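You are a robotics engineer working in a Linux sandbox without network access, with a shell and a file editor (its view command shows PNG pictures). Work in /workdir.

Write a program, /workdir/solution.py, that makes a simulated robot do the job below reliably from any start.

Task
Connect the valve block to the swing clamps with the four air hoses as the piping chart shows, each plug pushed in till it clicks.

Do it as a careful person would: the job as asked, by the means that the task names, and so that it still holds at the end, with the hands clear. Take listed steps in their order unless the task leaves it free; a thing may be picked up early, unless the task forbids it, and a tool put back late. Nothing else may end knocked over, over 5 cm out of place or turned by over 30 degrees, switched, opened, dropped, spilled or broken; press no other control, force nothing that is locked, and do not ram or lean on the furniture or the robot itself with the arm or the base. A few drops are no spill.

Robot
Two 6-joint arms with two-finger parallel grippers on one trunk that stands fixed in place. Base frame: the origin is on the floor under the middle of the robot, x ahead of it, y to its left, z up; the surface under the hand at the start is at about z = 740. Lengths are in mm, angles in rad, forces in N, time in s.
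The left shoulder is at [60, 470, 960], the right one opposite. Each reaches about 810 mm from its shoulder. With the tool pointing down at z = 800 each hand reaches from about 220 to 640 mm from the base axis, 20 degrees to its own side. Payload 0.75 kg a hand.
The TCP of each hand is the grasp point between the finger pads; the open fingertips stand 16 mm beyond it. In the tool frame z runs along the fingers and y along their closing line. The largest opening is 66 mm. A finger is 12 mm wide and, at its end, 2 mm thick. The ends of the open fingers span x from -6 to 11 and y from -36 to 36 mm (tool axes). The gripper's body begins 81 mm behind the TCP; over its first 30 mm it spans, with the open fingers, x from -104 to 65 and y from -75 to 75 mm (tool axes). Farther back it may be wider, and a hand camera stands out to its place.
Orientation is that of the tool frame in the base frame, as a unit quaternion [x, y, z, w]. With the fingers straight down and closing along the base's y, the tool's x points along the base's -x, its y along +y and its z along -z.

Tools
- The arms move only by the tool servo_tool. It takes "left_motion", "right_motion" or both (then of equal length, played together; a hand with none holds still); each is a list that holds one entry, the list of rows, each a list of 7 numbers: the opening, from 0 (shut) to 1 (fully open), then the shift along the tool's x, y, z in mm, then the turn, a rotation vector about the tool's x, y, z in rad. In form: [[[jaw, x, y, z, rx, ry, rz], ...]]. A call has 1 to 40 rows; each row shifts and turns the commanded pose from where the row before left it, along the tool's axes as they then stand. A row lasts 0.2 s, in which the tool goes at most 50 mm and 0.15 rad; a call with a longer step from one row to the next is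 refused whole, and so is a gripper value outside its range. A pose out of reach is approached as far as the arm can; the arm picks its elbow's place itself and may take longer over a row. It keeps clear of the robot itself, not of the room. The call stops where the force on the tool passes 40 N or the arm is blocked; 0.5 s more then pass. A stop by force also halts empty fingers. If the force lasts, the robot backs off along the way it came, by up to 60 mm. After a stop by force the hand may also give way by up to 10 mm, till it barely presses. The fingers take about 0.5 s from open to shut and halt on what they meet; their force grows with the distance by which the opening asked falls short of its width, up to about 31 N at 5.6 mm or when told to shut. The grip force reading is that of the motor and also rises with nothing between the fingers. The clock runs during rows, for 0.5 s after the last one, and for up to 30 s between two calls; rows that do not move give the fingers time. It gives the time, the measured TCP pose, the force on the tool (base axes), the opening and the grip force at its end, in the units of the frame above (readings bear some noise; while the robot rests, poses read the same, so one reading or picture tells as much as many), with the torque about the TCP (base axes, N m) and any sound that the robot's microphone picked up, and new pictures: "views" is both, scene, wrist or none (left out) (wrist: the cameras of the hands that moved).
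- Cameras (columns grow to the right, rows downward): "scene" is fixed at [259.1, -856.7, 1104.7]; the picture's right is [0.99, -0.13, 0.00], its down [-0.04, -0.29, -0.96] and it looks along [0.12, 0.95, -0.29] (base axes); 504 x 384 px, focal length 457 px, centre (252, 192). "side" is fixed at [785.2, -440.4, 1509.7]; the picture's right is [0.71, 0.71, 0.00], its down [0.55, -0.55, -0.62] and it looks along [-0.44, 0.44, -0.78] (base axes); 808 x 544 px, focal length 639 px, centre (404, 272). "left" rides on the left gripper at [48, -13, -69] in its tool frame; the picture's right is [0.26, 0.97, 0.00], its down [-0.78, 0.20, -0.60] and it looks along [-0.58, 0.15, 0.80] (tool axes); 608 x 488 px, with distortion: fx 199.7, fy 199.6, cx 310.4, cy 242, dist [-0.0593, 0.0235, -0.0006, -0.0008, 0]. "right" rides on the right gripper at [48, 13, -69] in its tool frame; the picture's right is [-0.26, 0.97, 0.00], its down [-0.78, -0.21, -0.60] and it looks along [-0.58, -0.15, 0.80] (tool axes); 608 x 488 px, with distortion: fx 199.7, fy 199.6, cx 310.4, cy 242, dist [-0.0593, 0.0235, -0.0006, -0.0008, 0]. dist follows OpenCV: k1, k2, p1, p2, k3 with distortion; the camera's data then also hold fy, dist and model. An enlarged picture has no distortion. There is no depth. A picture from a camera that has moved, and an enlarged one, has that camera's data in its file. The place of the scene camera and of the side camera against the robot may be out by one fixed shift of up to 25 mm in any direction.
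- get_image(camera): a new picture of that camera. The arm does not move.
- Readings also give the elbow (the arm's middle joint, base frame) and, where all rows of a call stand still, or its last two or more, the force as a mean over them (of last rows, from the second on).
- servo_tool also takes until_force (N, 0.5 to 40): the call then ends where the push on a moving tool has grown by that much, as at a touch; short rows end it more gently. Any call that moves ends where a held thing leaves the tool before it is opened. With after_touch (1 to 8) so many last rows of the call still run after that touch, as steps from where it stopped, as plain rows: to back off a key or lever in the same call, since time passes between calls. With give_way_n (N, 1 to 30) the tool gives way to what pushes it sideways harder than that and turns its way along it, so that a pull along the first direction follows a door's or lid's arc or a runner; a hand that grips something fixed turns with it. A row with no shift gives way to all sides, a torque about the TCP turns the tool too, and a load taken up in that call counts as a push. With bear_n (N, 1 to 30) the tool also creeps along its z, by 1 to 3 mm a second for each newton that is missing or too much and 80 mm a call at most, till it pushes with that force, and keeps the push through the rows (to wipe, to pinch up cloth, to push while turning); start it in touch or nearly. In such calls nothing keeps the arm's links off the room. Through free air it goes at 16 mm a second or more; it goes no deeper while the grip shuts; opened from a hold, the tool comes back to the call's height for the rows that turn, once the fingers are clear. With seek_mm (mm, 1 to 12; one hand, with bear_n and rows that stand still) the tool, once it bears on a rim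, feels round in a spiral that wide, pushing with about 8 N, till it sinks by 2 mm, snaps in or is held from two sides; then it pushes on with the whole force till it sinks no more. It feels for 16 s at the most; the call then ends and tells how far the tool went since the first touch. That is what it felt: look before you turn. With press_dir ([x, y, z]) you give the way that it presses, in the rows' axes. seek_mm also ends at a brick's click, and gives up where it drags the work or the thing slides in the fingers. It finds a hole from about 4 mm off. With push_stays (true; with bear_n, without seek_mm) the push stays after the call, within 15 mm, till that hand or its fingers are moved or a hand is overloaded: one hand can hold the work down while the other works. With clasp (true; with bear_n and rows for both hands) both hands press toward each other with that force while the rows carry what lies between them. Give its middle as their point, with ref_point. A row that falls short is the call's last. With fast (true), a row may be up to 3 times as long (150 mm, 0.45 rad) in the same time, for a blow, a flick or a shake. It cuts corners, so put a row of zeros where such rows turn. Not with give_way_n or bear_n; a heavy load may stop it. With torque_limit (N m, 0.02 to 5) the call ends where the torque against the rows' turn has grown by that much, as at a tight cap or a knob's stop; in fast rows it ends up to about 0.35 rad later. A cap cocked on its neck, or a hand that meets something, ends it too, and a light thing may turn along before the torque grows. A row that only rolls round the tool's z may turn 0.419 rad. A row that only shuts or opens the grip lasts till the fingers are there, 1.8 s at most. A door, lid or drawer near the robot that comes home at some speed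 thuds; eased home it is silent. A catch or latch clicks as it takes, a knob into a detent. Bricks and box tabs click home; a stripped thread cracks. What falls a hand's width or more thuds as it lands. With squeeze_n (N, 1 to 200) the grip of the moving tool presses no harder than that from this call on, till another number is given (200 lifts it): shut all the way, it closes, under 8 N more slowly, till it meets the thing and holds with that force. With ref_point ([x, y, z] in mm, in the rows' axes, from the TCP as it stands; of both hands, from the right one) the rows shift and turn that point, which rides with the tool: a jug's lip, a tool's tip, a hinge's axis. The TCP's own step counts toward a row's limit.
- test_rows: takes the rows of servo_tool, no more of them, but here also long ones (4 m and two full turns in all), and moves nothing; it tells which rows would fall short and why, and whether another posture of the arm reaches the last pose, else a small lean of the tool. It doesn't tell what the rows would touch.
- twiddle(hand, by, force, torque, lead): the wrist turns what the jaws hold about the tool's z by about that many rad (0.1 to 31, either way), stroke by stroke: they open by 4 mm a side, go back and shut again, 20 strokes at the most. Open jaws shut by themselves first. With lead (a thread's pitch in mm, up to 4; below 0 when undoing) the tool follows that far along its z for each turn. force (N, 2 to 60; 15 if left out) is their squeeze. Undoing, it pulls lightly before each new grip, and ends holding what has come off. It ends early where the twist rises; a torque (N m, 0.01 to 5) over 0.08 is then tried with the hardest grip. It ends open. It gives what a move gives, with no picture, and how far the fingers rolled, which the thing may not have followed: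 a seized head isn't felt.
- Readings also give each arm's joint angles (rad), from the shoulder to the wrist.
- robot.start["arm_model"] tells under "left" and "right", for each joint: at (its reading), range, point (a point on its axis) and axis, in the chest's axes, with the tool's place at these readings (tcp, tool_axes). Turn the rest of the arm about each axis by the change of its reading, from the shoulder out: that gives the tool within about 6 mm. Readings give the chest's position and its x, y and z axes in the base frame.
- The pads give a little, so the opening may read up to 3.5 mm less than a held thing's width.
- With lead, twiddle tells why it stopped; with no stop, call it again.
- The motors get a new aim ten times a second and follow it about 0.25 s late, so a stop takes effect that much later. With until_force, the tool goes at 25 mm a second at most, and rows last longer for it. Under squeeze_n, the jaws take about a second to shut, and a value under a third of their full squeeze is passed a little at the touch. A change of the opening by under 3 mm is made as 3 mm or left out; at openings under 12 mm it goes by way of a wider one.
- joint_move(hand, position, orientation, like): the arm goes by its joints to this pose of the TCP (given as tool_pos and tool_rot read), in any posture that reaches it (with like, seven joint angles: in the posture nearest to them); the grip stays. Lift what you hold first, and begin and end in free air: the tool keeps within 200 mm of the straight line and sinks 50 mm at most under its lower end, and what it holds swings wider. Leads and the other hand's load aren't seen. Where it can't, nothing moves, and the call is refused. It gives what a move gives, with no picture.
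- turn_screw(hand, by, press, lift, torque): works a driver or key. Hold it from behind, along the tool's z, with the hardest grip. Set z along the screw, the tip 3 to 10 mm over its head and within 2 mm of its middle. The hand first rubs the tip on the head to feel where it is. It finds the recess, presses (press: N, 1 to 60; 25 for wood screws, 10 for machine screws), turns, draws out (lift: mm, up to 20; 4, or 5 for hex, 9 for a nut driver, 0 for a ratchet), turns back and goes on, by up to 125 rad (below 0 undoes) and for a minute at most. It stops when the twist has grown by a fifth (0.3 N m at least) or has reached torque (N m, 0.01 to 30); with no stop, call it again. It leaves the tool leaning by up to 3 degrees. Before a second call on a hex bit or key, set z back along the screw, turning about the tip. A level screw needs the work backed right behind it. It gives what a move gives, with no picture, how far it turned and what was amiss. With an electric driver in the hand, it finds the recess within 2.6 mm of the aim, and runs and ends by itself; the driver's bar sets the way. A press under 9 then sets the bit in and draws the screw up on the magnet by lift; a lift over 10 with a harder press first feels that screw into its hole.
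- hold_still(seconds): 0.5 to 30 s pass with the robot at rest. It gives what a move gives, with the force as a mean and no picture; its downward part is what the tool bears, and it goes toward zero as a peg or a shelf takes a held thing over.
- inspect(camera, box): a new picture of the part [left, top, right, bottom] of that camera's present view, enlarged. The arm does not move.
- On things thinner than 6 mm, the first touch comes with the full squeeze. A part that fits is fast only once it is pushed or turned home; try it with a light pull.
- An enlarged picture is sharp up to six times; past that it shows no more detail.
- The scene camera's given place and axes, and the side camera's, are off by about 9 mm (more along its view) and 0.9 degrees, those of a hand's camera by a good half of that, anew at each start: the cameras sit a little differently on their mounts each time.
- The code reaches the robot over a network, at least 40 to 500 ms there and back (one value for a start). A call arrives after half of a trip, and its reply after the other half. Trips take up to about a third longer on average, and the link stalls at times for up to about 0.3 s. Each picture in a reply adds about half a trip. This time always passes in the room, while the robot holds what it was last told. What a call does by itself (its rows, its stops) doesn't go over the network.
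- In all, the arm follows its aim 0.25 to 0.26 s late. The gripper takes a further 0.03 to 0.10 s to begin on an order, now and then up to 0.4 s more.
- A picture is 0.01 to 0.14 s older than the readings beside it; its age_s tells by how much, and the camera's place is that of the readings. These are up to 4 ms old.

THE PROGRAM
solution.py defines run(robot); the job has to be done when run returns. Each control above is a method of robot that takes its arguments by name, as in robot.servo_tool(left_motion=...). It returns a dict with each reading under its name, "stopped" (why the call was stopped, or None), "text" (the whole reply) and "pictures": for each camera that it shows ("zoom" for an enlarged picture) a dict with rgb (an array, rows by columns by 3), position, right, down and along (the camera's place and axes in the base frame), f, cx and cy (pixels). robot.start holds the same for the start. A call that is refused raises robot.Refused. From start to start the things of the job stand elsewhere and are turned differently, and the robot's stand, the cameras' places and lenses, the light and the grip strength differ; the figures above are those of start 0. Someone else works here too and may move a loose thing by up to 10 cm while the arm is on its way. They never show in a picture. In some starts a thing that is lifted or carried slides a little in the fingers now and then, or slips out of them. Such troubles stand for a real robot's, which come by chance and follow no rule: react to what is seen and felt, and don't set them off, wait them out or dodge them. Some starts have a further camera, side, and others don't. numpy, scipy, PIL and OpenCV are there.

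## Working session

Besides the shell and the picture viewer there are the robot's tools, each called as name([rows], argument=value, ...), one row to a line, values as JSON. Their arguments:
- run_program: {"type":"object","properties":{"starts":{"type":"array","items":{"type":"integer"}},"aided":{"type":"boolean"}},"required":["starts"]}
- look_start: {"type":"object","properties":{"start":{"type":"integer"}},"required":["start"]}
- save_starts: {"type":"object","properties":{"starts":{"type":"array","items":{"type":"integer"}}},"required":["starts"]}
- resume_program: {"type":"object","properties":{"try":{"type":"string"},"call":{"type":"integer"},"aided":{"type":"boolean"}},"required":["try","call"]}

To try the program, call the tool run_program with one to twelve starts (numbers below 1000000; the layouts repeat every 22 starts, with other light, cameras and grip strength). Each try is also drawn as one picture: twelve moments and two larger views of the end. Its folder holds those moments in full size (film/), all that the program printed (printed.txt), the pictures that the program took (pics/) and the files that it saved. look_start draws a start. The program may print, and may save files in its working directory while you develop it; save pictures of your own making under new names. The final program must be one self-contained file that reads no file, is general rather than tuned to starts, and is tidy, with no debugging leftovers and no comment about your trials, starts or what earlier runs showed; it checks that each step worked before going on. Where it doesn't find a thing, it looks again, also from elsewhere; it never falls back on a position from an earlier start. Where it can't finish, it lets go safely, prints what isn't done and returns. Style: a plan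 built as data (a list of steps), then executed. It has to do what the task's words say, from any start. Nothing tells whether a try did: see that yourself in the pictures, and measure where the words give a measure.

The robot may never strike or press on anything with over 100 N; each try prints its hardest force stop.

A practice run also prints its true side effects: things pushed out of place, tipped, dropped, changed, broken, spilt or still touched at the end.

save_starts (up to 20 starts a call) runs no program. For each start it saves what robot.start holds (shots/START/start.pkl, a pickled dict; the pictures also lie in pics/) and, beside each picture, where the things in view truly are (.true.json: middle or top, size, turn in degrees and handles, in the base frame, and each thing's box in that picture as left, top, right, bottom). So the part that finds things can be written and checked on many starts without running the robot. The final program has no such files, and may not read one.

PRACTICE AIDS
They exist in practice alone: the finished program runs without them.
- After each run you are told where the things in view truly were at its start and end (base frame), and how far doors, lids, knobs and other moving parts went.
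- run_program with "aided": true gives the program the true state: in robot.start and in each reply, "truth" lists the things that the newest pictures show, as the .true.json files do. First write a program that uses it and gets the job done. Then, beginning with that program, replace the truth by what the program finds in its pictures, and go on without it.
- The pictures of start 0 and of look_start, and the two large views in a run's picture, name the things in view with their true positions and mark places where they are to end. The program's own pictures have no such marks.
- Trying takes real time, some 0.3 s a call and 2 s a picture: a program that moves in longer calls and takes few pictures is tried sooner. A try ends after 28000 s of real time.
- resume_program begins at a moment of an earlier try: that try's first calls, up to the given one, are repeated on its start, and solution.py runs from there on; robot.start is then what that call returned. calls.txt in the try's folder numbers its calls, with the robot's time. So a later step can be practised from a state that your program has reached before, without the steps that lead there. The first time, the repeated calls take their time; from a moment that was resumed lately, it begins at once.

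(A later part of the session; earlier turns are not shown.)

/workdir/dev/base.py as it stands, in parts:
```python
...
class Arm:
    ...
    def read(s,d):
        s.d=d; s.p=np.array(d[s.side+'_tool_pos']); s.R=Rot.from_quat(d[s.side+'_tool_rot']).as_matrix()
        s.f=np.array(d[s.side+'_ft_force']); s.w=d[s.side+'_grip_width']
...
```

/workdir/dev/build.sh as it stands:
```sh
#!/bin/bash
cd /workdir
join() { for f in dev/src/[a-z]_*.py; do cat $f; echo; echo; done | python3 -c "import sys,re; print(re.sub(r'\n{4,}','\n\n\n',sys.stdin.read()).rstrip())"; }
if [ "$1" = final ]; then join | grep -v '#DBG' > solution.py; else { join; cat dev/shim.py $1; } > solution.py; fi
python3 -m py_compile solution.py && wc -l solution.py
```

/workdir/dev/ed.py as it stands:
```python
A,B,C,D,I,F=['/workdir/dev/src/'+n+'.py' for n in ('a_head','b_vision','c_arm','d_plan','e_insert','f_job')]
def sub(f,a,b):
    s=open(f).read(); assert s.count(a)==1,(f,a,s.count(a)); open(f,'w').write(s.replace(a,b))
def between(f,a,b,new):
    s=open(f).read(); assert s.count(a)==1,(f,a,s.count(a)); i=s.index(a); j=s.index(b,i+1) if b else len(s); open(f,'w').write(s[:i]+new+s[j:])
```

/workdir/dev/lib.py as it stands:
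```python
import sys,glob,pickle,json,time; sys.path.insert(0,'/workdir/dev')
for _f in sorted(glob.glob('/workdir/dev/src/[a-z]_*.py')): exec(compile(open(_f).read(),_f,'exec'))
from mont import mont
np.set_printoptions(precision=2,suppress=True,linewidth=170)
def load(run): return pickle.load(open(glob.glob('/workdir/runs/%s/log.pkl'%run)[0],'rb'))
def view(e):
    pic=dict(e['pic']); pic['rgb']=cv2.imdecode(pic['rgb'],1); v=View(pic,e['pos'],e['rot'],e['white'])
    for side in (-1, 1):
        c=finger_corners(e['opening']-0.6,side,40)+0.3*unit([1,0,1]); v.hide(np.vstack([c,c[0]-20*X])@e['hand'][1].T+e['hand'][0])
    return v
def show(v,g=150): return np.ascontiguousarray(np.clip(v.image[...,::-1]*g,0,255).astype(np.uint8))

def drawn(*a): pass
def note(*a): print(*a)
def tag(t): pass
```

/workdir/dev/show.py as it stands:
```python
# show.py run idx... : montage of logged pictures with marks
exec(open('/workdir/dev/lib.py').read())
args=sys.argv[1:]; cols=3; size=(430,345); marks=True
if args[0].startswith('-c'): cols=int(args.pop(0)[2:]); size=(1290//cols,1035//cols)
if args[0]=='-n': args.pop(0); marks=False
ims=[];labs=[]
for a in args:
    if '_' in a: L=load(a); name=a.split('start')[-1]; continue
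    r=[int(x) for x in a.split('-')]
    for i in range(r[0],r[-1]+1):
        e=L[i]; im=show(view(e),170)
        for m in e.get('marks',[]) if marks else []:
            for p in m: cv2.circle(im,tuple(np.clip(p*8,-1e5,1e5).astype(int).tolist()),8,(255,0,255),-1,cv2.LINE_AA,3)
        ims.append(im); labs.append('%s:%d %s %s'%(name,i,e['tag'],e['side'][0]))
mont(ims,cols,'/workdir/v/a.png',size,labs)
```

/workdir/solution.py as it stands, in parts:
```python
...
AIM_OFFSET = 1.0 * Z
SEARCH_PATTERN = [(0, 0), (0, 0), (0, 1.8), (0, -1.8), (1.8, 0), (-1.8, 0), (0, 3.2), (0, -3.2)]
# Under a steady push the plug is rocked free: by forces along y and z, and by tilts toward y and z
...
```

View /workdir/v/a.png

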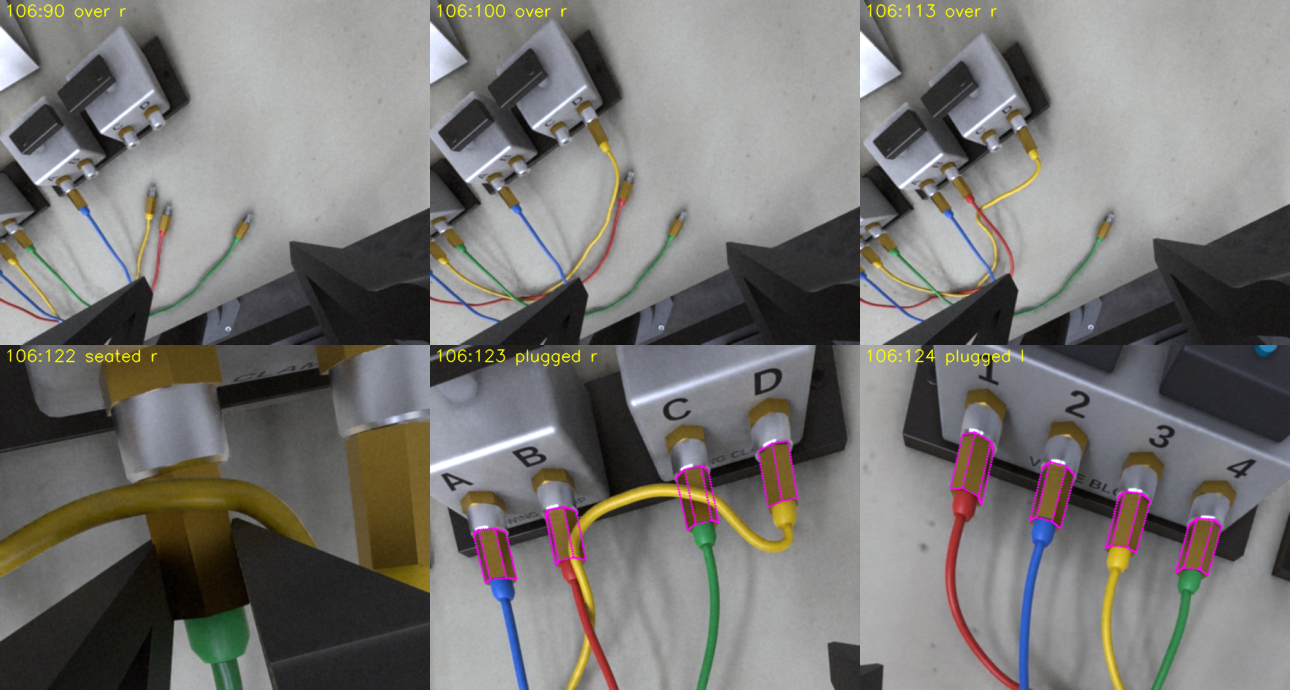

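run_program(starts=[111,112,113,114,115,116,117,118,119,120,121])

```text
start 111: the program ran to its end; ended at 543 s after 455 calls; force stops 0; side effects: none; picture: runs/053_start111/film.png
truly, at the start (base frame, mm): red air hose middle [330.0, -16.0, 744.0]; red hose plug middle [331.0, 229.0, 747.0], turned 1.0 degrees; red hose plug middle [332.0, -261.0, 747.0], turned -89.0 degrees; blue air hose middle [346.0, -188.0, 744.0]; blue hose plug middle [405.0, 49.0, 747.0], turned -103.0 degrees; blue hose plug middle [289.0, -427.0, 747.0], turned -4.0 degrees; yellow air hose middle [357.0, -91.0, 746.0]; yellow hose plug middle [363.0, 148.0, 747.0], turned -105.0 degrees; yellow hose plug middle [400.0, -329.0, 747.0], turned 74.0 degrees; green air hose middle [403.0, 2.0, 743.0]; green hose plug middle [392.0, 248.0, 747.0], turned 131.0 degrees; green hose plug middle [434.0, -241.0, 747.0], turned 146.0 degrees; piping chart middle [710.0, 53.0, 873.0], turned -102.0 degrees
truly, at the end (base frame, mm): red air hose middle [324.0, -9.0, 768.0]; red hose plug middle [435.0, 135.0, 785.0], turned -109.0 degrees; red hose plug middle [435.0, -140.0, 785.0], turned -105.0 degrees; blue air hose middle [320.0, -31.0, 764.0]; blue hose plug middle [435.0, 95.0, 785.0], turned 89.0 degrees; blue hose plug middle [435.0, -100.0, 785.0], turned -93.0 degrees; yellow air hose middle [330.0, -97.0, 768.0]; yellow hose plug middle [435.0, 55.0, 785.0], turned -97.0 degrees; yellow hose plug middle [435.0, -250.0, 785.0], turned 55.0 degrees; green air hose middle [323.0, -78.0, 762.0]; green hose plug middle [435.0, 15.0, 785.0], turned -84.0 degrees; green hose plug middle [435.0, -210.0, 785.0], turned -90.0 degrees; ramp shoe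 middle [380.0, -660.0, 759.0], turned 90.0 degrees
All four hoses are connected.

start 112: the program ran to its end; ended at 738 s after 549 calls; force stops 0; side effects: none; picture: runs/053_start112/film.png
truly, at the start (base frame, mm): red air hose middle [387.0, -65.0, 744.0]; red hose plug middle [402.0, 180.0, 747.0], turned 78.0 degrees; red hose plug middle [367.0, -310.0, 747.0], turned -95.0 degrees; blue air hose middle [307.0, -239.0, 743.0]; blue hose plug middle [266.0, 2.0, 747.0], turned 34.0 degrees; blue hose plug middle [351.0, -481.0, 747.0], turned 59.0 degrees; yellow air hose middle [470.0, -25.0, 743.0]; yellow hose plug middle [468.0, 221.0, 747.0], turned 49.0 degrees; yellow hose plug middle [476.0, -270.0, 747.0], turned 135.0 degrees; green air hose middle [374.0, -224.0, 743.0]; green hose plug middle [314.0, 13.0, 747.0], turned -165.0 degrees; green hose plug middle [436.0, -460.0, 747.0], turned -152.0 degrees
truly, at the end (base frame, mm): red air hose middle [376.0, -109.0, 761.0]; red hose plug middle [485.0, 35.0, 785.0], turned 66.0 degrees; red hose plug middle [485.0, -240.0, 785.0], turned -90.0 degrees; blue air hose middle [372.0, -134.0, 763.0]; blue hose plug middle [485.0, -5.0, 785.0], turned -88.0 degrees; blue hose plug middle [485.0, -200.0, 785.0], turned -90.0 degrees; yellow air hose middle [387.0, -185.0, 761.0]; yellow hose plug middle [485.0, -45.0, 785.0], turned 89.0 degrees; yellow hose plug middle [485.0, -350.0, 785.0], turned 89.0 degrees; green air hose middle [365.0, -191.0, 768.0]; green hose plug middle [485.0, -85.0, 785.0], turned -90.0 degrees; green hose plug middle [485.0, -310.0, 785.0], turned -89.0 degrees
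connect a valve port: the plug has slipped out of the fingers
All four hoses are connected.

start 113: the program ran to its end; ended at 758 s after 496 calls; force stops 0; side effects: none; picture: runs/053_start113/film.png
truly, at the start (base frame, mm): red air hose middle [314.0, -65.0, 743.0]; red hose plug middle [326.0, 179.0, 747.0], turned 11.0 degrees; red hose plug middle [302.0, -310.0, 747.0], turned 14.0 degrees; blue air hose middle [345.0, -177.0, 744.0]; blue hose plug middle [286.0, 58.0, 747.0], turned -66.0 degrees; blue hose plug middle [365.0, -422.0, 747.0], turned 24.0 degrees; yellow air hose middle [429.0, -176.0, 745.0]; yellow hose plug middle [392.0, 65.0, 747.0], turned 39.0 degrees; yellow hose plug middle [491.0, -413.0, 747.0], turned -74.0 degrees; green air hose middle [480.0, -205.0, 743.0]; green hose plug middle [473.0, 36.0, 747.0], turned -169.0 degrees; green hose plug middle [436.0, -445.0, 747.0], turned 152.0 degrees; piping chart middle [764.0, -161.0, 873.0], turned -98.0 degrees
truly, at the end (base frame, mm): red air hose middle [374.0, -110.0, 769.0]; red hose plug middle [485.0, 35.0, 785.0], turned -104.0 degrees; red hose plug middle [485.0, -240.0, 785.0], turned -91.0 degrees; blue air hose middle [371.0, -134.0, 765.0]; blue hose plug middle [485.0, -5.0, 785.0], turned -89.0 degrees; blue hose plug middle [485.0, -200.0, 785.0], turned 104.0 degrees; yellow air hose middle [384.0, -183.0, 766.0]; yellow hose plug middle [485.0, -45.0, 785.0], turned -91.0 degrees; yellow hose plug middle [485.0, -350.0, 785.0], turned -90.0 degrees; green air hose middle [375.0, -184.0, 762.0]; green hose plug middle [485.0, -85.0, 785.0], turned -91.0 degrees; green hose plug middle [485.0, -310.0, 785.0], turned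 -90.0 degrees; ramp shoe middle [430.0, -760.0, 759.0], turned 90.0 degrees
All four hoses are connected.

start 114: the program ran to its end; ended at 570 s after 459 calls; force stops 0; side effects: none; picture: runs/053_start114/film.png
truly, at the start (base frame, mm): red air hose middle [337.0, -1.0, 743.0]; red hose plug middle [324.0, 244.0, 747.0], turned 72.0 degrees; red hose plug middle [361.0, -243.0, 747.0], turned -80.0 degrees; blue air hose middle [281.0, -59.0, 743.0]; blue hose plug middle [275.0, 186.0, 747.0], turned 26.0 degrees; blue hose plug middle [291.0, -305.0, 747.0], turned 50.0 degrees; yellow air hose middle [472.0, 1.0, 743.0]; yellow hose plug middle [500.0, 245.0, 747.0], turned 42.0 degrees; yellow hose plug middle [449.0, -243.0, 747.0], turned 128.0 degrees; green air hose middle [358.0, -212.0, 743.0]; green hose plug middle [309.0, 21.0, 747.0], turned 91.0 degrees; green hose plug middle [431.0, -442.0, 747.0], turned 176.0 degrees
truly, at the end (base frame, mm): red air hose middle [375.0, -59.0, 768.0]; red hose plug middle [485.0, 85.0, 785.0], turned -109.0 degrees; red hose plug middle [485.0, -190.0, 785.0], turned 88.0 degrees; blue air hose middle [365.0, -58.0, 760.0]; blue hose plug middle [485.0, 45.0, 785.0], turned 73.0 degrees; blue hose plug middle [485.0, -150.0, 785.0], turned -172.0 degrees; yellow air hose middle [380.0, -145.0, 766.0]; yellow hose plug middle [485.0, 5.0, 785.0], turned 90.0 degrees; yellow hose plug middle [485.0, -300.0, 785.0], turned 83.0 degrees; green air hose middle [367.0, -139.0, 765.0]; green hose plug middle [485.0, -35.0, 785.0], turned 88.0 degrees; green hose plug middle [485.0, -260.0, 785.0], turned 85.0 degrees; ramp shoe middle [430.0, -710.0, 759.0], turned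 90.0 degrees
All four hoses are connected.

start 115: the program ran to its end; ended at 722 s after 498 calls; force stops 1, the hardest at 40 N; side effects: none; picture: runs/053_start115/film.png
truly, at the start (base frame, mm): red air hose middle [418.0, 6.0, 745.0]; red hose plug middle [354.0, 236.0, 747.0], turned -61.0 degrees; red hose plug middle [441.0, -236.0, 747.0], turned 41.0 degrees; blue air hose middle [321.0, -63.0, 743.0]; blue hose plug middle [327.0, 182.0, 747.0], turned 23.0 degrees; blue hose plug middle [320.0, -309.0, 747.0], turned 48.0 degrees; yellow air hose middle [538.0, 12.0, 743.0]; yellow hose plug middle [576.0, 255.0, 747.0], turned 65.0 degrees; yellow hose plug middle [511.0, -232.0, 747.0], turned 96.0 degrees; green air hose middle [388.0, -6.0, 743.0]; green hose plug middle [412.0, 237.0, 747.0], turned 147.0 degrees; green hose plug middle [375.0, -251.0, 747.0], turned 169.0 degrees
truly, at the end (base frame, mm): red air hose middle [428.0, -67.0, 762.0]; red hose plug middle [535.0, 85.0, 785.0], turned -63.0 degrees; red hose plug middle [535.0, -190.0, 785.0], turned -119.0 degrees; blue air hose middle [423.0, -86.0, 764.0]; blue hose plug middle [535.0, 45.0, 785.0], turned -87.0 degrees; blue hose plug middle [535.0, -150.0, 785.0], turned 34.0 degrees; yellow air hose middle [435.0, -138.0, 761.0]; yellow hose plug middle [535.0, 5.0, 785.0], turned 88.0 degrees; yellow hose plug middle [535.0, -300.0, 785.0], turned 90.0 degrees; green air hose middle [424.0, -121.0, 764.0]; green hose plug middle [535.0, -35.0, 785.0], turned -90.0 degrees; green hose plug middle [535.0, -260.0, 785.0], turned -88.0 degrees; ramp shoe middle [480.0, -710.0, 759.0], turned 90.0 degrees
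All four hoses are connected.

start 116: the program ran to its end; ended at 609 s after 449 calls; force stops 0; side effects: none; picture: runs/053_start116/film.png
truly, at the start (base frame, mm): red air hose middle [494.0, -205.0, 743.0]; red hose plug middle [472.0, 39.0, 747.0], turned 59.0 degrees; red hose plug middle [516.0, -450.0, 747.0], turned 39.0 degrees; blue air hose middle [286.0, -87.0, 743.0]; blue hose plug middle [296.0, 157.0, 747.0], turned 22.0 degrees; blue hose plug middle [280.0, -333.0, 747.0], turned 47.0 degrees; yellow air hose middle [413.0, 28.0, 743.0]; yellow hose plug middle [432.0, 273.0, 747.0], turned 44.0 degrees; yellow hose plug middle [399.0, -217.0, 747.0], turned 130.0 degrees; green air hose middle [347.0, -151.0, 743.0]; green hose plug middle [347.0, 94.0, 747.0], turned 152.0 degrees; green hose plug middle [349.0, -397.0, 747.0], turned 154.0 degrees
truly, at the end (base frame, mm): red air hose middle [377.0, -61.0, 762.0]; red hose plug middle [485.0, 85.0, 785.0], turned 164.0 degrees; red hose plug middle [485.0, -190.0, 785.0], turned 90.0 degrees; blue air hose middle [363.0, -57.0, 763.0]; blue hose plug middle [485.0, 45.0, 785.0], turned -95.0 degrees; blue hose plug middle [485.0, -150.0, 785.0], turned -84.0 degrees; yellow air hose middle [381.0, -144.0, 765.0]; yellow hose plug middle [485.0, 5.0, 785.0], turned -88.0 degrees; yellow hose plug middle [485.0, -300.0, 785.0], turned 81.0 degrees; green air hose middle [366.0, -140.0, 766.0]; green hose plug middle [485.0, -35.0, 785.0], turned -89.0 degrees; green hose plug middle [485.0, -260.0, 785.0], turned -89.0 degrees; ramp shoe middle [430.0, -710.0, 759.0], turned 90.0 degrees; flat shoe middle [530.0, -710.0, 759.0], turned -86.0 degrees
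All four hoses are connected.

start 117: the program ran to its end; ended at 662 s after 459 calls; force stops 0; side effects: none; picture: runs/053_start117/film.png
truly, at the start (base frame, mm): red air hose middle [446.0, -132.0, 743.0]; red hose plug middle [472.0, 113.0, 747.0], turned 48.0 degrees; red hose plug middle [421.0, -376.0, 747.0], turned 28.0 degrees; blue air hose middle [326.0, -125.0, 743.0]; blue hose plug middle [348.0, 119.0, 747.0], turned 25.0 degrees; blue hose plug middle [308.0, -371.0, 747.0], turned 53.0 degrees; yellow air hose middle [410.0, -24.0, 743.0]; yellow hose plug middle [417.0, 222.0, 747.0], turned 47.0 degrees; yellow hose plug middle [407.0, -269.0, 747.0], turned 133.0 degrees; green air hose middle [358.0, 46.0, 743.0]; green hose plug middle [391.0, 289.0, 747.0], turned 142.0 degrees; green hose plug middle [326.0, -198.0, 747.0], turned 143.0 degrees
truly, at the end (base frame, mm): red air hose middle [377.0, -8.0, 761.0]; red hose plug middle [485.0, 135.0, 785.0], turned 91.0 degrees; red hose plug middle [485.0, -140.0, 785.0], turned -41.0 degrees; blue air hose middle [362.0, -8.0, 765.0]; blue hose plug middle [485.0, 95.0, 785.0], turned -78.0 degrees; blue hose plug middle [485.0, -100.0, 785.0], turned -17.0 degrees; yellow air hose middle [381.0, -96.0, 764.0]; yellow hose plug middle [485.0, 55.0, 785.0], turned -79.0 degrees; yellow hose plug middle [486.0, -250.0, 785.0], turned -87.0 degrees; green air hose middle [368.0, -89.0, 763.0]; green hose plug middle [485.0, 15.0, 785.0], turned 89.0 degrees; green hose plug middle [485.0, -210.0, 785.0], turned 88.0 degrees; ramp shoe middle [430.0, -660.0, 759.0], turned 90.0 degrees; flat shoe middle [530.0, -660.0, 759.0], turned -86.0 degrees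; flat shoe middle [430.0, -750.0, 759.0], turned -96.0 degrees
connect a clamp port: the right arm was stopped on its way
All four hoses are connected.

start 118: the program ran to its end; ended at 565 s after 466 calls; force stops 0; side effects: none; picture: runs/053_start118/film.png
truly, at the start (base frame, mm): red air hose middle [422.0, 72.0, 743.0]; red hose plug middle [430.0, 318.0, 747.0], turned 61.0 degrees; red hose plug middle [408.0, -173.0, 747.0], turned 37.0 degrees; blue air hose middle [326.0, -154.0, 745.0]; blue hose plug middle [390.0, 82.0, 747.0], turned 76.0 degrees; blue hose plug middle [259.0, -391.0, 747.0], turned 49.0 degrees; yellow air hose middle [436.0, 6.0, 743.0]; yellow hose plug middle [457.0, 251.0, 747.0], turned 67.0 degrees; yellow hose plug middle [419.0, -239.0, 747.0], turned 115.0 degrees; green air hose middle [324.0, -126.0, 743.0]; green hose plug middle [272.0, 114.0, 747.0], turned 179.0 degrees; green hose plug middle [377.0, -365.0, 747.0], turned 171.0 degrees; piping chart middle [713.0, 28.0, 873.0], turned -83.0 degrees
truly, at the end (base frame, mm): red air hose middle [331.0, -12.0, 762.0]; red hose plug middle [435.0, 135.0, 785.0], turned 89.0 degrees; red hose plug middle [435.0, -140.0, 785.0], turned 90.0 degrees; blue air hose middle [337.0, -41.0, 762.0]; blue hose plug middle [435.0, 95.0, 785.0], turned 90.0 degrees; blue hose plug middle [435.0, -100.0, 785.0], turned 93.0 degrees; yellow air hose middle [332.0, -96.0, 763.0]; yellow hose plug middle [435.0, 55.0, 785.0], turned 90.0 degrees; yellow hose plug middle [435.0, -250.0, 785.0], turned 90.0 degrees; green air hose middle [317.0, -89.0, 763.0]; green hose plug middle [435.0, 15.0, 785.0], turned 63.0 degrees; green hose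 plug middle [435.0, -210.0, 785.0], turned -85.0 degrees; ramp shoe middle [380.0, -660.0, 759.0], turned 90.0 degrees
connect a clamp port: the right arm was stopped on its way
All four hoses are connected.

start 119: the program ran to its end; ended at 716 s after 486 calls; force stops 1, the hardest at 40 N; side effects: none; picture: runs/053_start119/film.png
truly, at the start (base frame, mm): red air hose middle [431.0, -30.0, 743.0]; red hose plug middle [453.0, 215.0, 747.0], turned 49.0 degrees; red hose plug middle [411.0, -274.0, 747.0], turned 29.0 degrees; blue air hose middle [318.0, 19.0, 743.0]; blue hose plug middle [370.0, 252.0, 747.0], turned 22.0 degrees; blue hose plug middle [255.0, -217.0, 747.0], turned 59.0 degrees; yellow air hose middle [364.0, -76.0, 746.0]; yellow hose plug middle [310.0, 159.0, 747.0], turned 24.0 degrees; yellow hose plug middle [338.0, -314.0, 747.0], turned 162.0 degrees; green air hose middle [345.0, -180.0, 744.0]; green hose plug middle [299.0, 59.0, 747.0], turned -83.0 degrees; green hose plug middle [375.0, -419.0, 747.0], turned 163.0 degrees
truly, at the end (base frame, mm): red air hose middle [328.0, -56.0, 762.0]; red hose plug middle [435.0, 85.0, 785.0], turned 90.0 degrees; red hose plug middle [435.0, -190.0, 785.0], turned 89.0 degrees; blue air hose middle [313.0, -58.0, 763.0]; blue hose plug middle [435.0, 45.0, 785.0], turned -62.0 degrees; blue hose plug middle [435.0, -150.0, 785.0], turned 94.0 degrees; yellow air hose middle [330.0, -143.0, 766.0]; yellow hose plug middle [435.0, 5.0, 785.0], turned -90.0 degrees; yellow hose plug middle [435.0, -300.0, 785.0], turned -90.0 degrees; green air hose middle [317.0, -141.0, 763.0]; green hose plug middle [435.0, -35.0, 785.0], turned -88.0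 degrees; green hose plug middle [435.0, -260.0, 785.0], turned -88.0 degrees
All four hoses are connected.

start 120: the program ran to its end; ended at 749 s after 544 calls; force stops 0; side effects: none; picture: runs/053_start120/film.png
truly, at the start (base frame, mm): red air hose middle [378.0, -67.0, 743.0]; red hose plug middle [429.0, 173.0, 747.0], turned 42.0 degrees; red hose plug middle [328.0, -307.0, 747.0], turned 22.0 degrees; blue air hose middle [303.0, -212.0, 743.0]; blue hose plug middle [298.0, 33.0, 747.0], turned 25.0 degrees; blue hose plug middle [311.0, -458.0, 747.0], turned 50.0 degrees; yellow air hose middle [422.0, -185.0, 743.0]; yellow hose plug middle [429.0, 61.0, 747.0], turned 47.0 degrees; yellow hose plug middle [420.0, -430.0, 747.0], turned 133.0 degrees; green air hose middle [247.0, -44.0, 743.0]; green hose plug middle [244.0, 201.0, 747.0], turned 153.0 degrees; green hose plug middle [251.0, -290.0, 747.0], turned 155.0 degrees; piping chart middle [705.0, -25.0, 873.0], turned -103.0 degrees
truly, at the end (base frame, mm): red air hose middle [324.0, -104.0, 767.0]; red hose plug middle [435.0, 35.0, 785.0], turned 91.0 degrees; red hose plug middle [435.0, -240.0, 785.0], turned -91.0 degrees; blue air hose middle [314.0, -111.0, 761.0]; blue hose plug middle [435.0, -5.0, 785.0], turned -82.0 degrees; blue hose plug middle [435.0, -200.0, 785.0], turned -89.0 degrees; yellow air hose middle [331.0, -196.0, 762.0]; yellow hose plug middle [435.0, -45.0, 785.0], turned -85.0 degrees; yellow hose plug middle [435.0, -350.0, 785.0], turned -8.0 degrees; green air hose middle [316.0, -187.0, 766.0]; green hose plug middle [435.0, -85.0, 785.0], turned -83.0 degrees; green hose plug middle [435.0, -310.0, 785.0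], turned -85.0 degrees
connect a clamp port: the right arm was stopped on its way
All four hoses are connected.

start 121: the program ran to its end; ended at 661 s after 435 calls; force stops 0; side effects: none; picture: runs/053_start121/film.png
truly, at the start (base frame, mm): red air hose middle [316.0, 9.0, 743.0]; red hose plug middle [304.0, 255.0, 747.0], turned 56.0 degrees; red hose plug middle [328.0, -236.0, 747.0], turned 37.0 degrees; blue air hose middle [270.0, -221.0, 743.0]; blue hose plug middle [288.0, 23.0, 747.0], turned 20.0 degrees; blue hose plug middle [257.0, -467.0, 747.0], turned 45.0 degrees; yellow air hose middle [413.0, -158.0, 743.0]; yellow hose plug middle [360.0, 82.0, 747.0], turned 41.0 degrees; yellow hose plug middle [471.0, -396.0, 747.0], turned -167.0 degrees; green air hose middle [308.0, -139.0, 743.0]; green hose plug middle [302.0, 106.0, 747.0], turned 153.0 degrees; green hose plug middle [315.0, -384.0, 747.0], turned 156.0 degrees; piping chart middle [717.0, -132.0, 873.0], turned -79.0 degrees
truly, at the end (base frame, mm): red air hose middle [326.0, -59.0, 762.0]; red hose plug middle [435.0, 85.0, 785.0], turned -106.0 degrees; red hose plug middle [435.0, -190.0, 785.0], turned 3.0 degrees; blue air hose middle [312.0, -53.0, 765.0]; blue hose plug middle [435.0, 45.0, 785.0], turned 89.0 degrees; blue hose plug middle [435.0, -150.0, 785.0], turned -89.0 degrees; yellow air hose middle [332.0, -148.0, 761.0]; yellow hose plug middle [435.0, 5.0, 785.0], turned -78.0 degrees; yellow hose plug middle [435.0, -300.0, 785.0], turned 88.0 degrees; green air hose middle [317.0, -139.0, 764.0]; green hose plug middle [435.0, -35.0, 785.0], turned -88.0 degrees; green hose plug middle [435.0, -260.0, 785.0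], turned -87.0 degrees; ramp shoe middle [380.0, -710.0, 759.0], turned 90.0 degrees; flat shoe middle [480.0, -710.0, 759.0], turned -86.0 degrees
All four hoses are connected.
```

```bash
cd /workdir; python3 dev/sum.py 053 2>&1 | grep -E "^##|!|->|PRESS|in.* in|w0\.0" | cut -c1-380; grep -h "plugged {" runs/05[23]*/dbg.txt | sed 's/.*plugged //' | grep -oE "\-?[0-9]+\.[0-9]+|inf" | sort -g | uniq -c
```

```text
## 053_start111
   2 blue c66 p17 l 6.6 h76 p20 r-10 w14.0/1.7 in1. in5.4 F20,0,-1,0,0 pull-0.2 ok
## 053_start112
   3 yellow c125 p31 l 6.6 h96 p30 r-10 w14.0/3.1 in0.4 in0.5 in0.4 in8.7 !stopped in row 4 (left hand): the held thing left the too F20,0,-1,0,0 -> c178 p42 port the plug has slipped out of the fingers
   started 3 c181 p42 PRESS r 0.2 h-0 p30.0 r0.0 w9.8 F22,0,0,0,3 pull0.1 ok
## 053_start113
   1 red c248 p59 l 0.6 h88 p30 r0 w14.3/1.5 in0.5 in4.9 F20,0,-1,0,0 pull0.1 ok
## 053_start114
   B red c301 p72 r 0.1 h-80 p30 r0 w12.6/5.1 in5.6 | started B c341 p80 PRESS r 0.0 h-0 p25.0 r0.0 w9.6 F22,0,-1,0,0 pull0.2 ok
## 053_start115
   secure A c61 p16 *r 2.3 h-88 p20 r0 w14.2/0.6 | 2 blue c88 p23 l 0.3 h92 p30 r0 w14.4/2.2 in0.3 in4.9 F20,0,-1,0,0 pull0.2 ok
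   4 green c183 p44 l 7.4 h88 p30 r0 w14.4/2. in5. !stopped in row 4 (left hand): the force on the tool passe F20,0,4,0,0 pull0.1 ok
   C green c397 p94 r 0.2 h-96 p30 r0 w12.8/0.7 in1.5 in1.5 in1.3 in4.5 in1.4 in1.5 in1. in5. F20,0,4,0,0 pull0.1 ok
## 053_start116
## 053_start117
   B red c303 p73 r 0.1 h-72 p30 r0 w14.2/1. !stopped in row 6 (right hand): the held thing left the to -> c318 p77 port the right arm was stopped on its way
## 053_start118
   D yellow c287 p69 r 3.4 h-44 p35 r10 w13.9/5. in2.9 in-0.2 in4.4 F20,0,-1,0,0 pull0.3 ok
   C green c392 p91 r 0.1 h-52 p30 r0 w14.2/1.5 !stopped in row 6 (right hand): the held thing left the to -> c407 p95 port the right arm was stopped on its way
## 053_start119
   3 yellow c148 p36 l 1.0 h104 p30 r0 w14.3/1.4 in1.7 in1.7 in1.8 in3.5 in1.8 in1.9 in1.6 in5.8 F20,0,-1,0,0 pull0.0 ok
   D yellow c435 p99 r 3.9 h-80 p30 r0 !stopped in row 1 (right hand): the force on the tool pass w14.3/2.5 in5.7 F20,0,4,0,0 pull0.5 ok
## 053_start120
   A blue c288 p70 r 1.5 h-76 p30 r-10 w12.4/4.4 in0.6 in0.9 in0.9 in4.6 F20,0,4,0,0 pull-0.0 ok
   D yellow c395 p93 r 3.5 h-44 p30 r0 w14.4/2.4 !stopped in row 9 (right hand): the held thing left the to -> c413 p97 port the right arm was stopped on its way
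## 053_start121
      4 -0.75
     21 -0.5
     26 -0.25
     41 0.0
     43 0.25
     31 0.5
      9 0.75
      1 1.0
```

```bash
cd /workdir; python3 - <<'E'
import re,glob,numpy as np
rows=[]
for f in sorted(glob.glob('runs/04[68]*/dbg.txt')+glob.glob('runs/05[23]*/dbg.txt')):
    L=open(f).read().splitlines(); n=0
    for i,l in enumerate(L):
        if '] transfer' in l: n=0; side=l.split()[4]; roll=float(re.findall(r'-?\d+\.?\d*',l)[-1])
        if '] held' in l: held=l; 
        if '] bore' in l: bore=l
        m=re.search(r'in 5 \[(.*?)\]',l)
        if m:
            n+=1
            if n==1:
                t=np.array(m.group(1).split(),float)
                g=lambda s:np.array(re.search(r'\[([^\[\]]*?)\] \d+ (True|False)',s).group(1).split(),float)
                pre=g(L[i-3])
                hp=np.array(re.search(r'held \[(.*?)\]',held).group(1).split(),float)
                pitch,share,w=[float(re.search(k+r' (-?[\d.]+)',held).group(1)) for k in('pitch','share',' w')]
                rows.append((f[5:17],l.split(']')[0].split()[-1],side,*t,*pre,hp[2],pitch,share,w,roll))
a=np.array([r[3:] for r in rows]); ok=a[:,0]>4
print(len(a),ok.mean())
for s in('left','right'):
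    k=ok&np.array([r[2]==s for r in rows]); print(s,k.sum(),'in mean',a[k,1:3].mean(0).round(2),'sd',a[k,1:3].std(0).round(2),'pre',a[k,4:6].mean(0).round(2),a[k,4:6].std(0).round(2))
for r,o in zip(rows,ok):
    if not o: print(r[:3],np.array(r[3:]).tolist())
E
python3 dev/show.py -c4 053_start115 101-108 053_start119 43-50 && echo ok
```

```text
291 0.9553264604810997
left 119 in mean [0.38 0.42] sd [0.48 0.51] pre [-0.16  0.04] [0.6  0.74]
right 159 in mean [0.05 0.32] sd [0.48 0.46] pre [0.21 0.  ] [0.77 0.62]
('046_start42/', 'p50', 'left') [0.5, -2.7, -0.8, -0.5, -2.2, 1.6, 4.2, 33.7, 0.93, 14.3, 0.0]
('048_start36/', 'p150', 'right') [3.1, -0.7, -0.8, -1.1, -0.2, 0.2, 2.8, 21.7, 0.58, 12.6, -20.0]
('052_start100', 'p85', 'right') [3.4, 1.0, 0.1, -1.0, 0.4, -0.1, 7.6, 41.9, 0.71, 12.5, 0.0]
('052_start104', 'p48', 'left') [4.0, -1.3, -1.5, -0.6, -0.6, 0.0, 3.1, 29.0, 0.93, 14.3, -40.0]
('052_start106', 'p60', 'left') [0.5, -4.0, -0.4, -0.4, -1.6, 0.8, 3.5, 30.4, 0.94, 14.4, -30.0]
('053_start111', 'p25', 'left') [1.0, 1.3, -2.1, -1.7, -0.5, -0.4, 3.0, 20.8, 0.93, 14.0, 0.0]
('053_start112', 'p39', 'left') [0.4, -1.2, -3.5, -1.0, 2.4, -3.4, 6.4, 29.2, 0.75, 14.0, -10.0]
('053_start113', 'p67', 'left') [0.5, -0.9, -2.6, -1.2, 1.5, -0.8, 4.4, 29.1, 0.93, 14.3, 0.0]
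('053_start115', 'p31', 'left') [0.3, -1.5, -2.1, -1.4, -0.2, -0.9, 3.1, 30.2, 0.73, 14.2, -10.0]
('053_start115', 'p102', 'right') [1.5, -1.0, -0.5, -2.1, -0.4, -0.4, 5.1, 29.2, 0.82, 12.8, -10.0]
('053_start118', 'p77', 'right') [2.9, -0.4, -1.4, -2.0, 0.6, -1.4, 6.9, 42.2, 0.65, 13.9, -10.0]
('053_start119', 'p44', 'left') [1.7, -1.7, 1.1, -1.1, -0.1, 1.3, 9.5, 29.1, 0.81, 12.5, 0.0]
('053_start120', 'p78', 'right') [0.6, 1.9, -0.7, -1.3, 0.4, -0.2, 8.6, 29.7, 0.83, 12.4, 0.0]
ok
```

View /workdir/v/a.png

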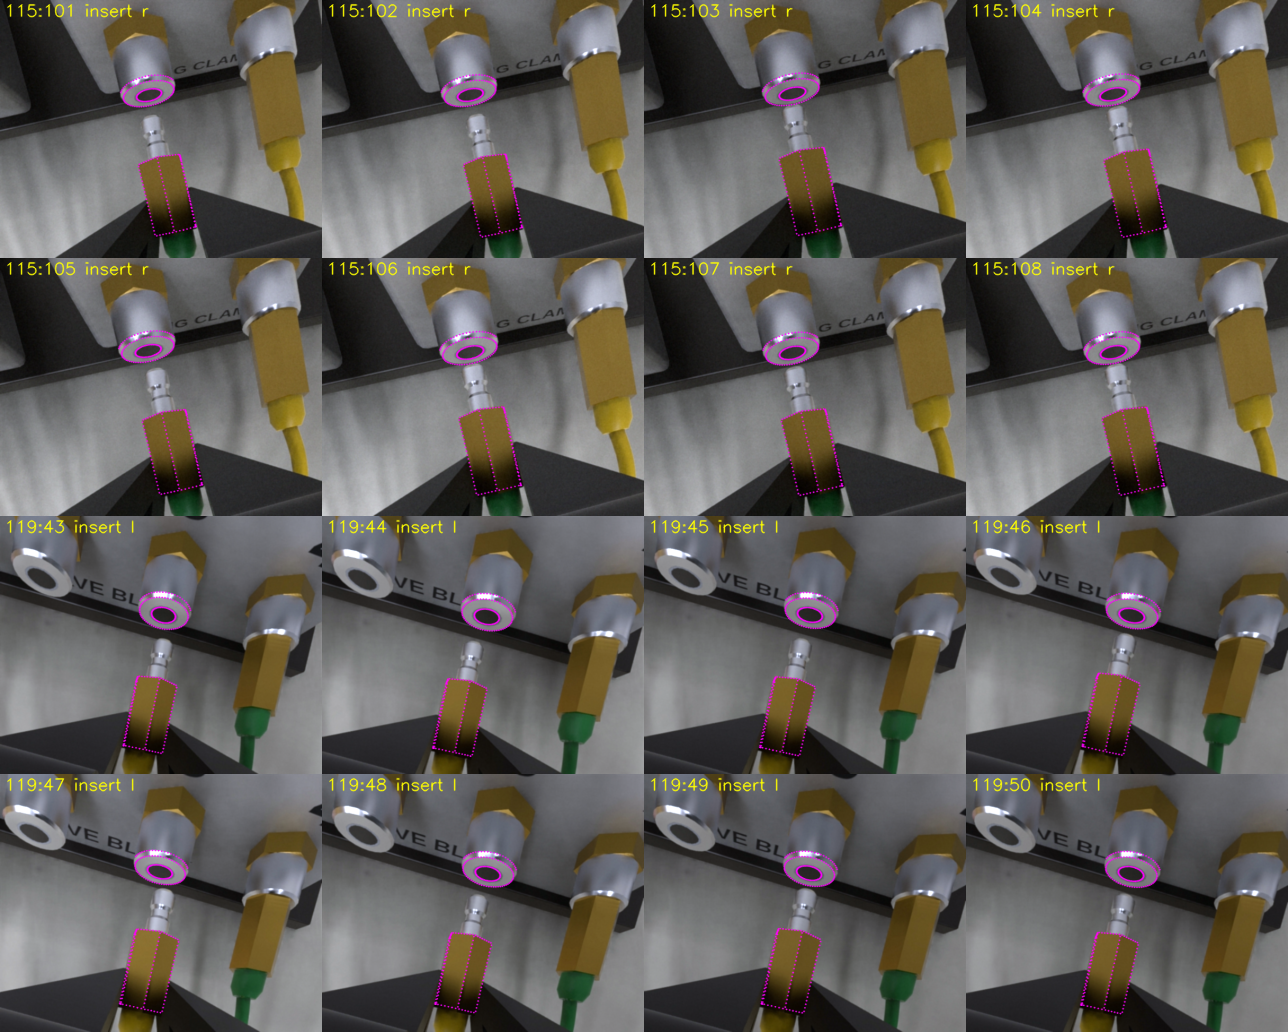

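```bash
cd /workdir; cp -r dev/src dev/src_053; python3 - <<'E'
exec(open('dev/ed.py').read())
sub(I,'[(0, 0), (0, 0), (0, 1.8), (0, -1.8), (1.8, 0), (-1.8, 0), (0, 3.2), (0, -3.2)]','[(0, 0), (0, 0), (0, -1.8), (0, 1.8), (0, -3.2), (1.8, 0), (-1.8, 0), (0, 3.2)]')
E
dev/build.sh final; python3 - <<'E'
import ast,re,collections
s=open('/workdir/solution.py').read(); t=ast.parse(s)
words=collections.Counter(re.findall(r'[A-Za-z_]\w*',s))
names=set()
for n in ast.walk(t):
    if isinstance(n,(ast.FunctionDef,ast.ClassDef)): names.add(n.name)
    if isinstance(n,ast.Name) and isinstance(n.ctx,ast.Store): names.add(n.id)
    if isinstance(n,ast.alias): names.add(n.asname or n.name)
    if isinstance(n,ast.Attribute) and isinstance(n.ctx,ast.Store): names.add(n.attr)
print('once:',[n for n in names if words[n]<2])
for f in ast.walk(t):
    if isinstance(f,ast.FunctionDef):
        st={n.id for n in ast.walk(f) if isinstance(n,ast.Name) and isinstance(n.ctx,ast.Store)}|{a.arg for a in f.args.args}
        ld={n.id for n in ast.walk(f) if isinstance(n,ast.Name) and isinstance(n.ctx,ast.Load)}
        if st-ld-{'_','self'}: print(f.name,st-ld)
for i,l in enumerate(s.splitlines(),1):
    if len(l)>120: print(i,len(l),l.strip())
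print([f.name for f in ast.walk(t) if isinstance(f,(ast.FunctionDef,ast.ClassDef)) and not ast.get_docstring(f)])
E
```

```text
1413 solution.py
once: []
read_chart {'_', 'count'}
328 125 fits = [fit_outline(view, port_outline, bore + depth * unit(view.pos - bore), axes, [3, 3, 3, *spread[3:]], [5, 4, 3, 3])
418 131 parts = [lattice(np.arange(-9, 10, 3), across) for across in ([-1.5, 1.5], [-12, -9, -6, 6, 9, 12], np.arange(-12, 13, 3))]
514 123 np.arccos(np.clip(wrist[..., 2, 2], -1, 1)), np.arctan2(wrist[..., 2, 1], -wrist[..., 2, 0])], -1)
669 127 *[(*np.outer([5 + 0.28 * min(h, 62), 13 + 0.39 * min(h, 62)], [-1, 0, 1]), [-h]) for h in (0, 10, 20, 30, 40, 50, 62, 80)],
676 127 HOSE_CURVE = np.array([(-20, 0), (-45, 0), (-70, 0), (-100, 10), (-130, 40), (-150, 85), (-155, 140)])  # from a port, y inward
799 125 options.append((min([*costs, 20 + norm(moved.pos - ideal) / 15]) + effort + (swing / 50) ** 2, shift, swing))
809 122 options += [(cost + effort, hold, grasp) for cost, grasp in self.grasps(arm, turned, pitch, (0, 14, -14))]
843 128 return covered - 0.3 * ramp(self.offset(plugs[port].pos)[0], -70, -10) - 0.7 * ramp(self.from_edge(plugs[port]), 55, 30)
854 122 parts += [np.cross((ports - pos) @ rot - arm.mount[0], rays).ravel() / 0.7, (pos - arm.pose(reading)[0]) / 12]
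857 122 state = least_squares(misses, np.r_[np.zeros(12), origin, 0], loss="soft_l1", x_scale=[0.01] * 12 + [1, 1, 1, 0.01]).x
965 122 """Close the fingers behind the hexagon of the plug in the port, where they can't slip. Tells whether they did."""
982 124 SEARCH_VIEWS = [(330, 180, 890, 10, 45, 0), (340, 0, 900, 0, 45, 0), (400, 150, 950, 10, 50, 0), (280, 250, 880, 10, 45, 0)]
985 126 TABLE_VIEWS = [(-130, 100, 250, 0, 10, 0), (-90, 180, 185, 10, 20, 0), (-210, 20, 170, 10, 20, 0), (-220, 220, 150, 10, 5, 0)]
987 123 CHART_VIEWS = [(-130, 70, 165, 5, 70, 0), (-170, 70, 200, 0, 78, 0), (-110, 0, 220, 10, 75, 0), (-180, 150, 150, 0, 70, 0)]
1092 126 named = self.see_ports(arm, (arm.pos[0] + 40, arm.pos[1] - 240), (arm.pos[0] + 290, arm.pos[1] + 240), 1.0)[1]
1191 130 near = [other for other in top.plugs(1) if other.colour == plug.colour and norm(other.pos - plug.pos) < 10 + above / 4
1195 123 fit = fit_outline(view, plug_outline, plug.pos + axes[:, 0] * HEX_LENGTH / 2, axes, [4, 4, 5, 0.15, 0.1, 0.15],
1223 124 holds = sorted((hold for hold in holds if norm(hold.pos - end.pos) > 26), key=lambda hold: norm(hold.pos - end.pos))
1300 131 port = min(waiting, key=lambda name: (self.row.hindrance(name, clear) if name in clear else 2) + 0.1 * waiting.index(name))
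1319 127 waiting = [port for port in ORDER if port in ports and port not in self.row.plugged and self.setbacks[port] < PATIENCE]
1320 125 waiting = [port for port in waiting if self.setbacks[port] // 3 == min(self.setbacks[name] // 3 for name in waiting)]
1351 127 gaps[port].append(bare_nipple(view, find_plug(view, plug.pos + HEX_LENGTH / 2 * X, self.row.axes).pos))
['norm', 'unit', 'ramp', 'lattice', 'box_around', 'turn', 'about', 'rotvec_of', 'wrapped', 'heading_of', 'stance_of', 'shifted', 'straight_edge', 'round_edge', 'finger_outline', 'Job', 'run', '__init__', 'project', 'rays', 'shows', 'band', 'pose', 'drawn', 'ring', '__init__', '__init__', 'pose', 'readings_for', 'take', 'locate', 'go', 'grip', '__init__', 'point', 'offset', 'port', 'misses', '__init__', '__init__', 'park', 'recover', 'see_ports', 'measure_cameras', 'study_chart', 'note_done', 'is_home', 'stand_clear', 'misses', 'rate', 'rate', 'sink', 'tugs']
```

```bash
cd /workdir; ls dev/src; wc -l dev/src/*; cat dev/build.sh; awk 'length>120{print FILENAME": "FNR": "length}' dev/src/*.py
```

```text
a_head.py
b_vision.py
c_arm.py
d_plan.py
e_insert.py
f_job.py
  125 dev/src/a_head.py
  360 dev/src/b_vision.py
  181 dev/src/c_arm.py
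  196 dev/src/d_plan.py
  124 dev/src/e_insert.py
  463 dev/src/f_job.py
 1449 total
#!/bin/bash
cd /workdir
join() { for f in dev/src/[a-z]_*.py; do cat $f; echo; echo; done | python3 -c "import sys,re; print(re.sub(r'\n{4,}','\n\n\n',sys.stdin.read()).rstrip())"; }
if [ "$1" = final ]; then join | grep -v '#DBG' > solution.py; else { join; cat dev/shim.py $1; } > solution.py; fi
python3 -m py_compile solution.py && wc -l solution.py
dev/src/b_vision.py: 204: 125
dev/src/b_vision.py: 295: 131
dev/src/c_arm.py: 31: 123
dev/src/d_plan.py: 4: 127
dev/src/d_plan.py: 11: 127
dev/src/d_plan.py: 134: 125
dev/src/d_plan.py: 144: 122
dev/src/d_plan.py: 178: 128
dev/src/d_plan.py: 189: 122
dev/src/d_plan.py: 192: 122
dev/src/e_insert.py: 53: 220
dev/src/e_insert.py: 54: 124
dev/src/e_insert.py: 110: 122
dev/src/f_job.py: 4: 124
dev/src/f_job.py: 7: 126
dev/src/f_job.py: 9: 123
dev/src/f_job.py: 114: 126
dev/src/f_job.py: 187: 173
dev/src/f_job.py: 226: 130
dev/src/f_job.py: 230: 123
dev/src/f_job.py: 232: 292
dev/src/f_job.py: 261: 124
dev/src/f_job.py: 344: 131
dev/src/f_job.py: 365: 127
dev/src/f_job.py: 366: 125
dev/src/f_job.py: 398: 127
```

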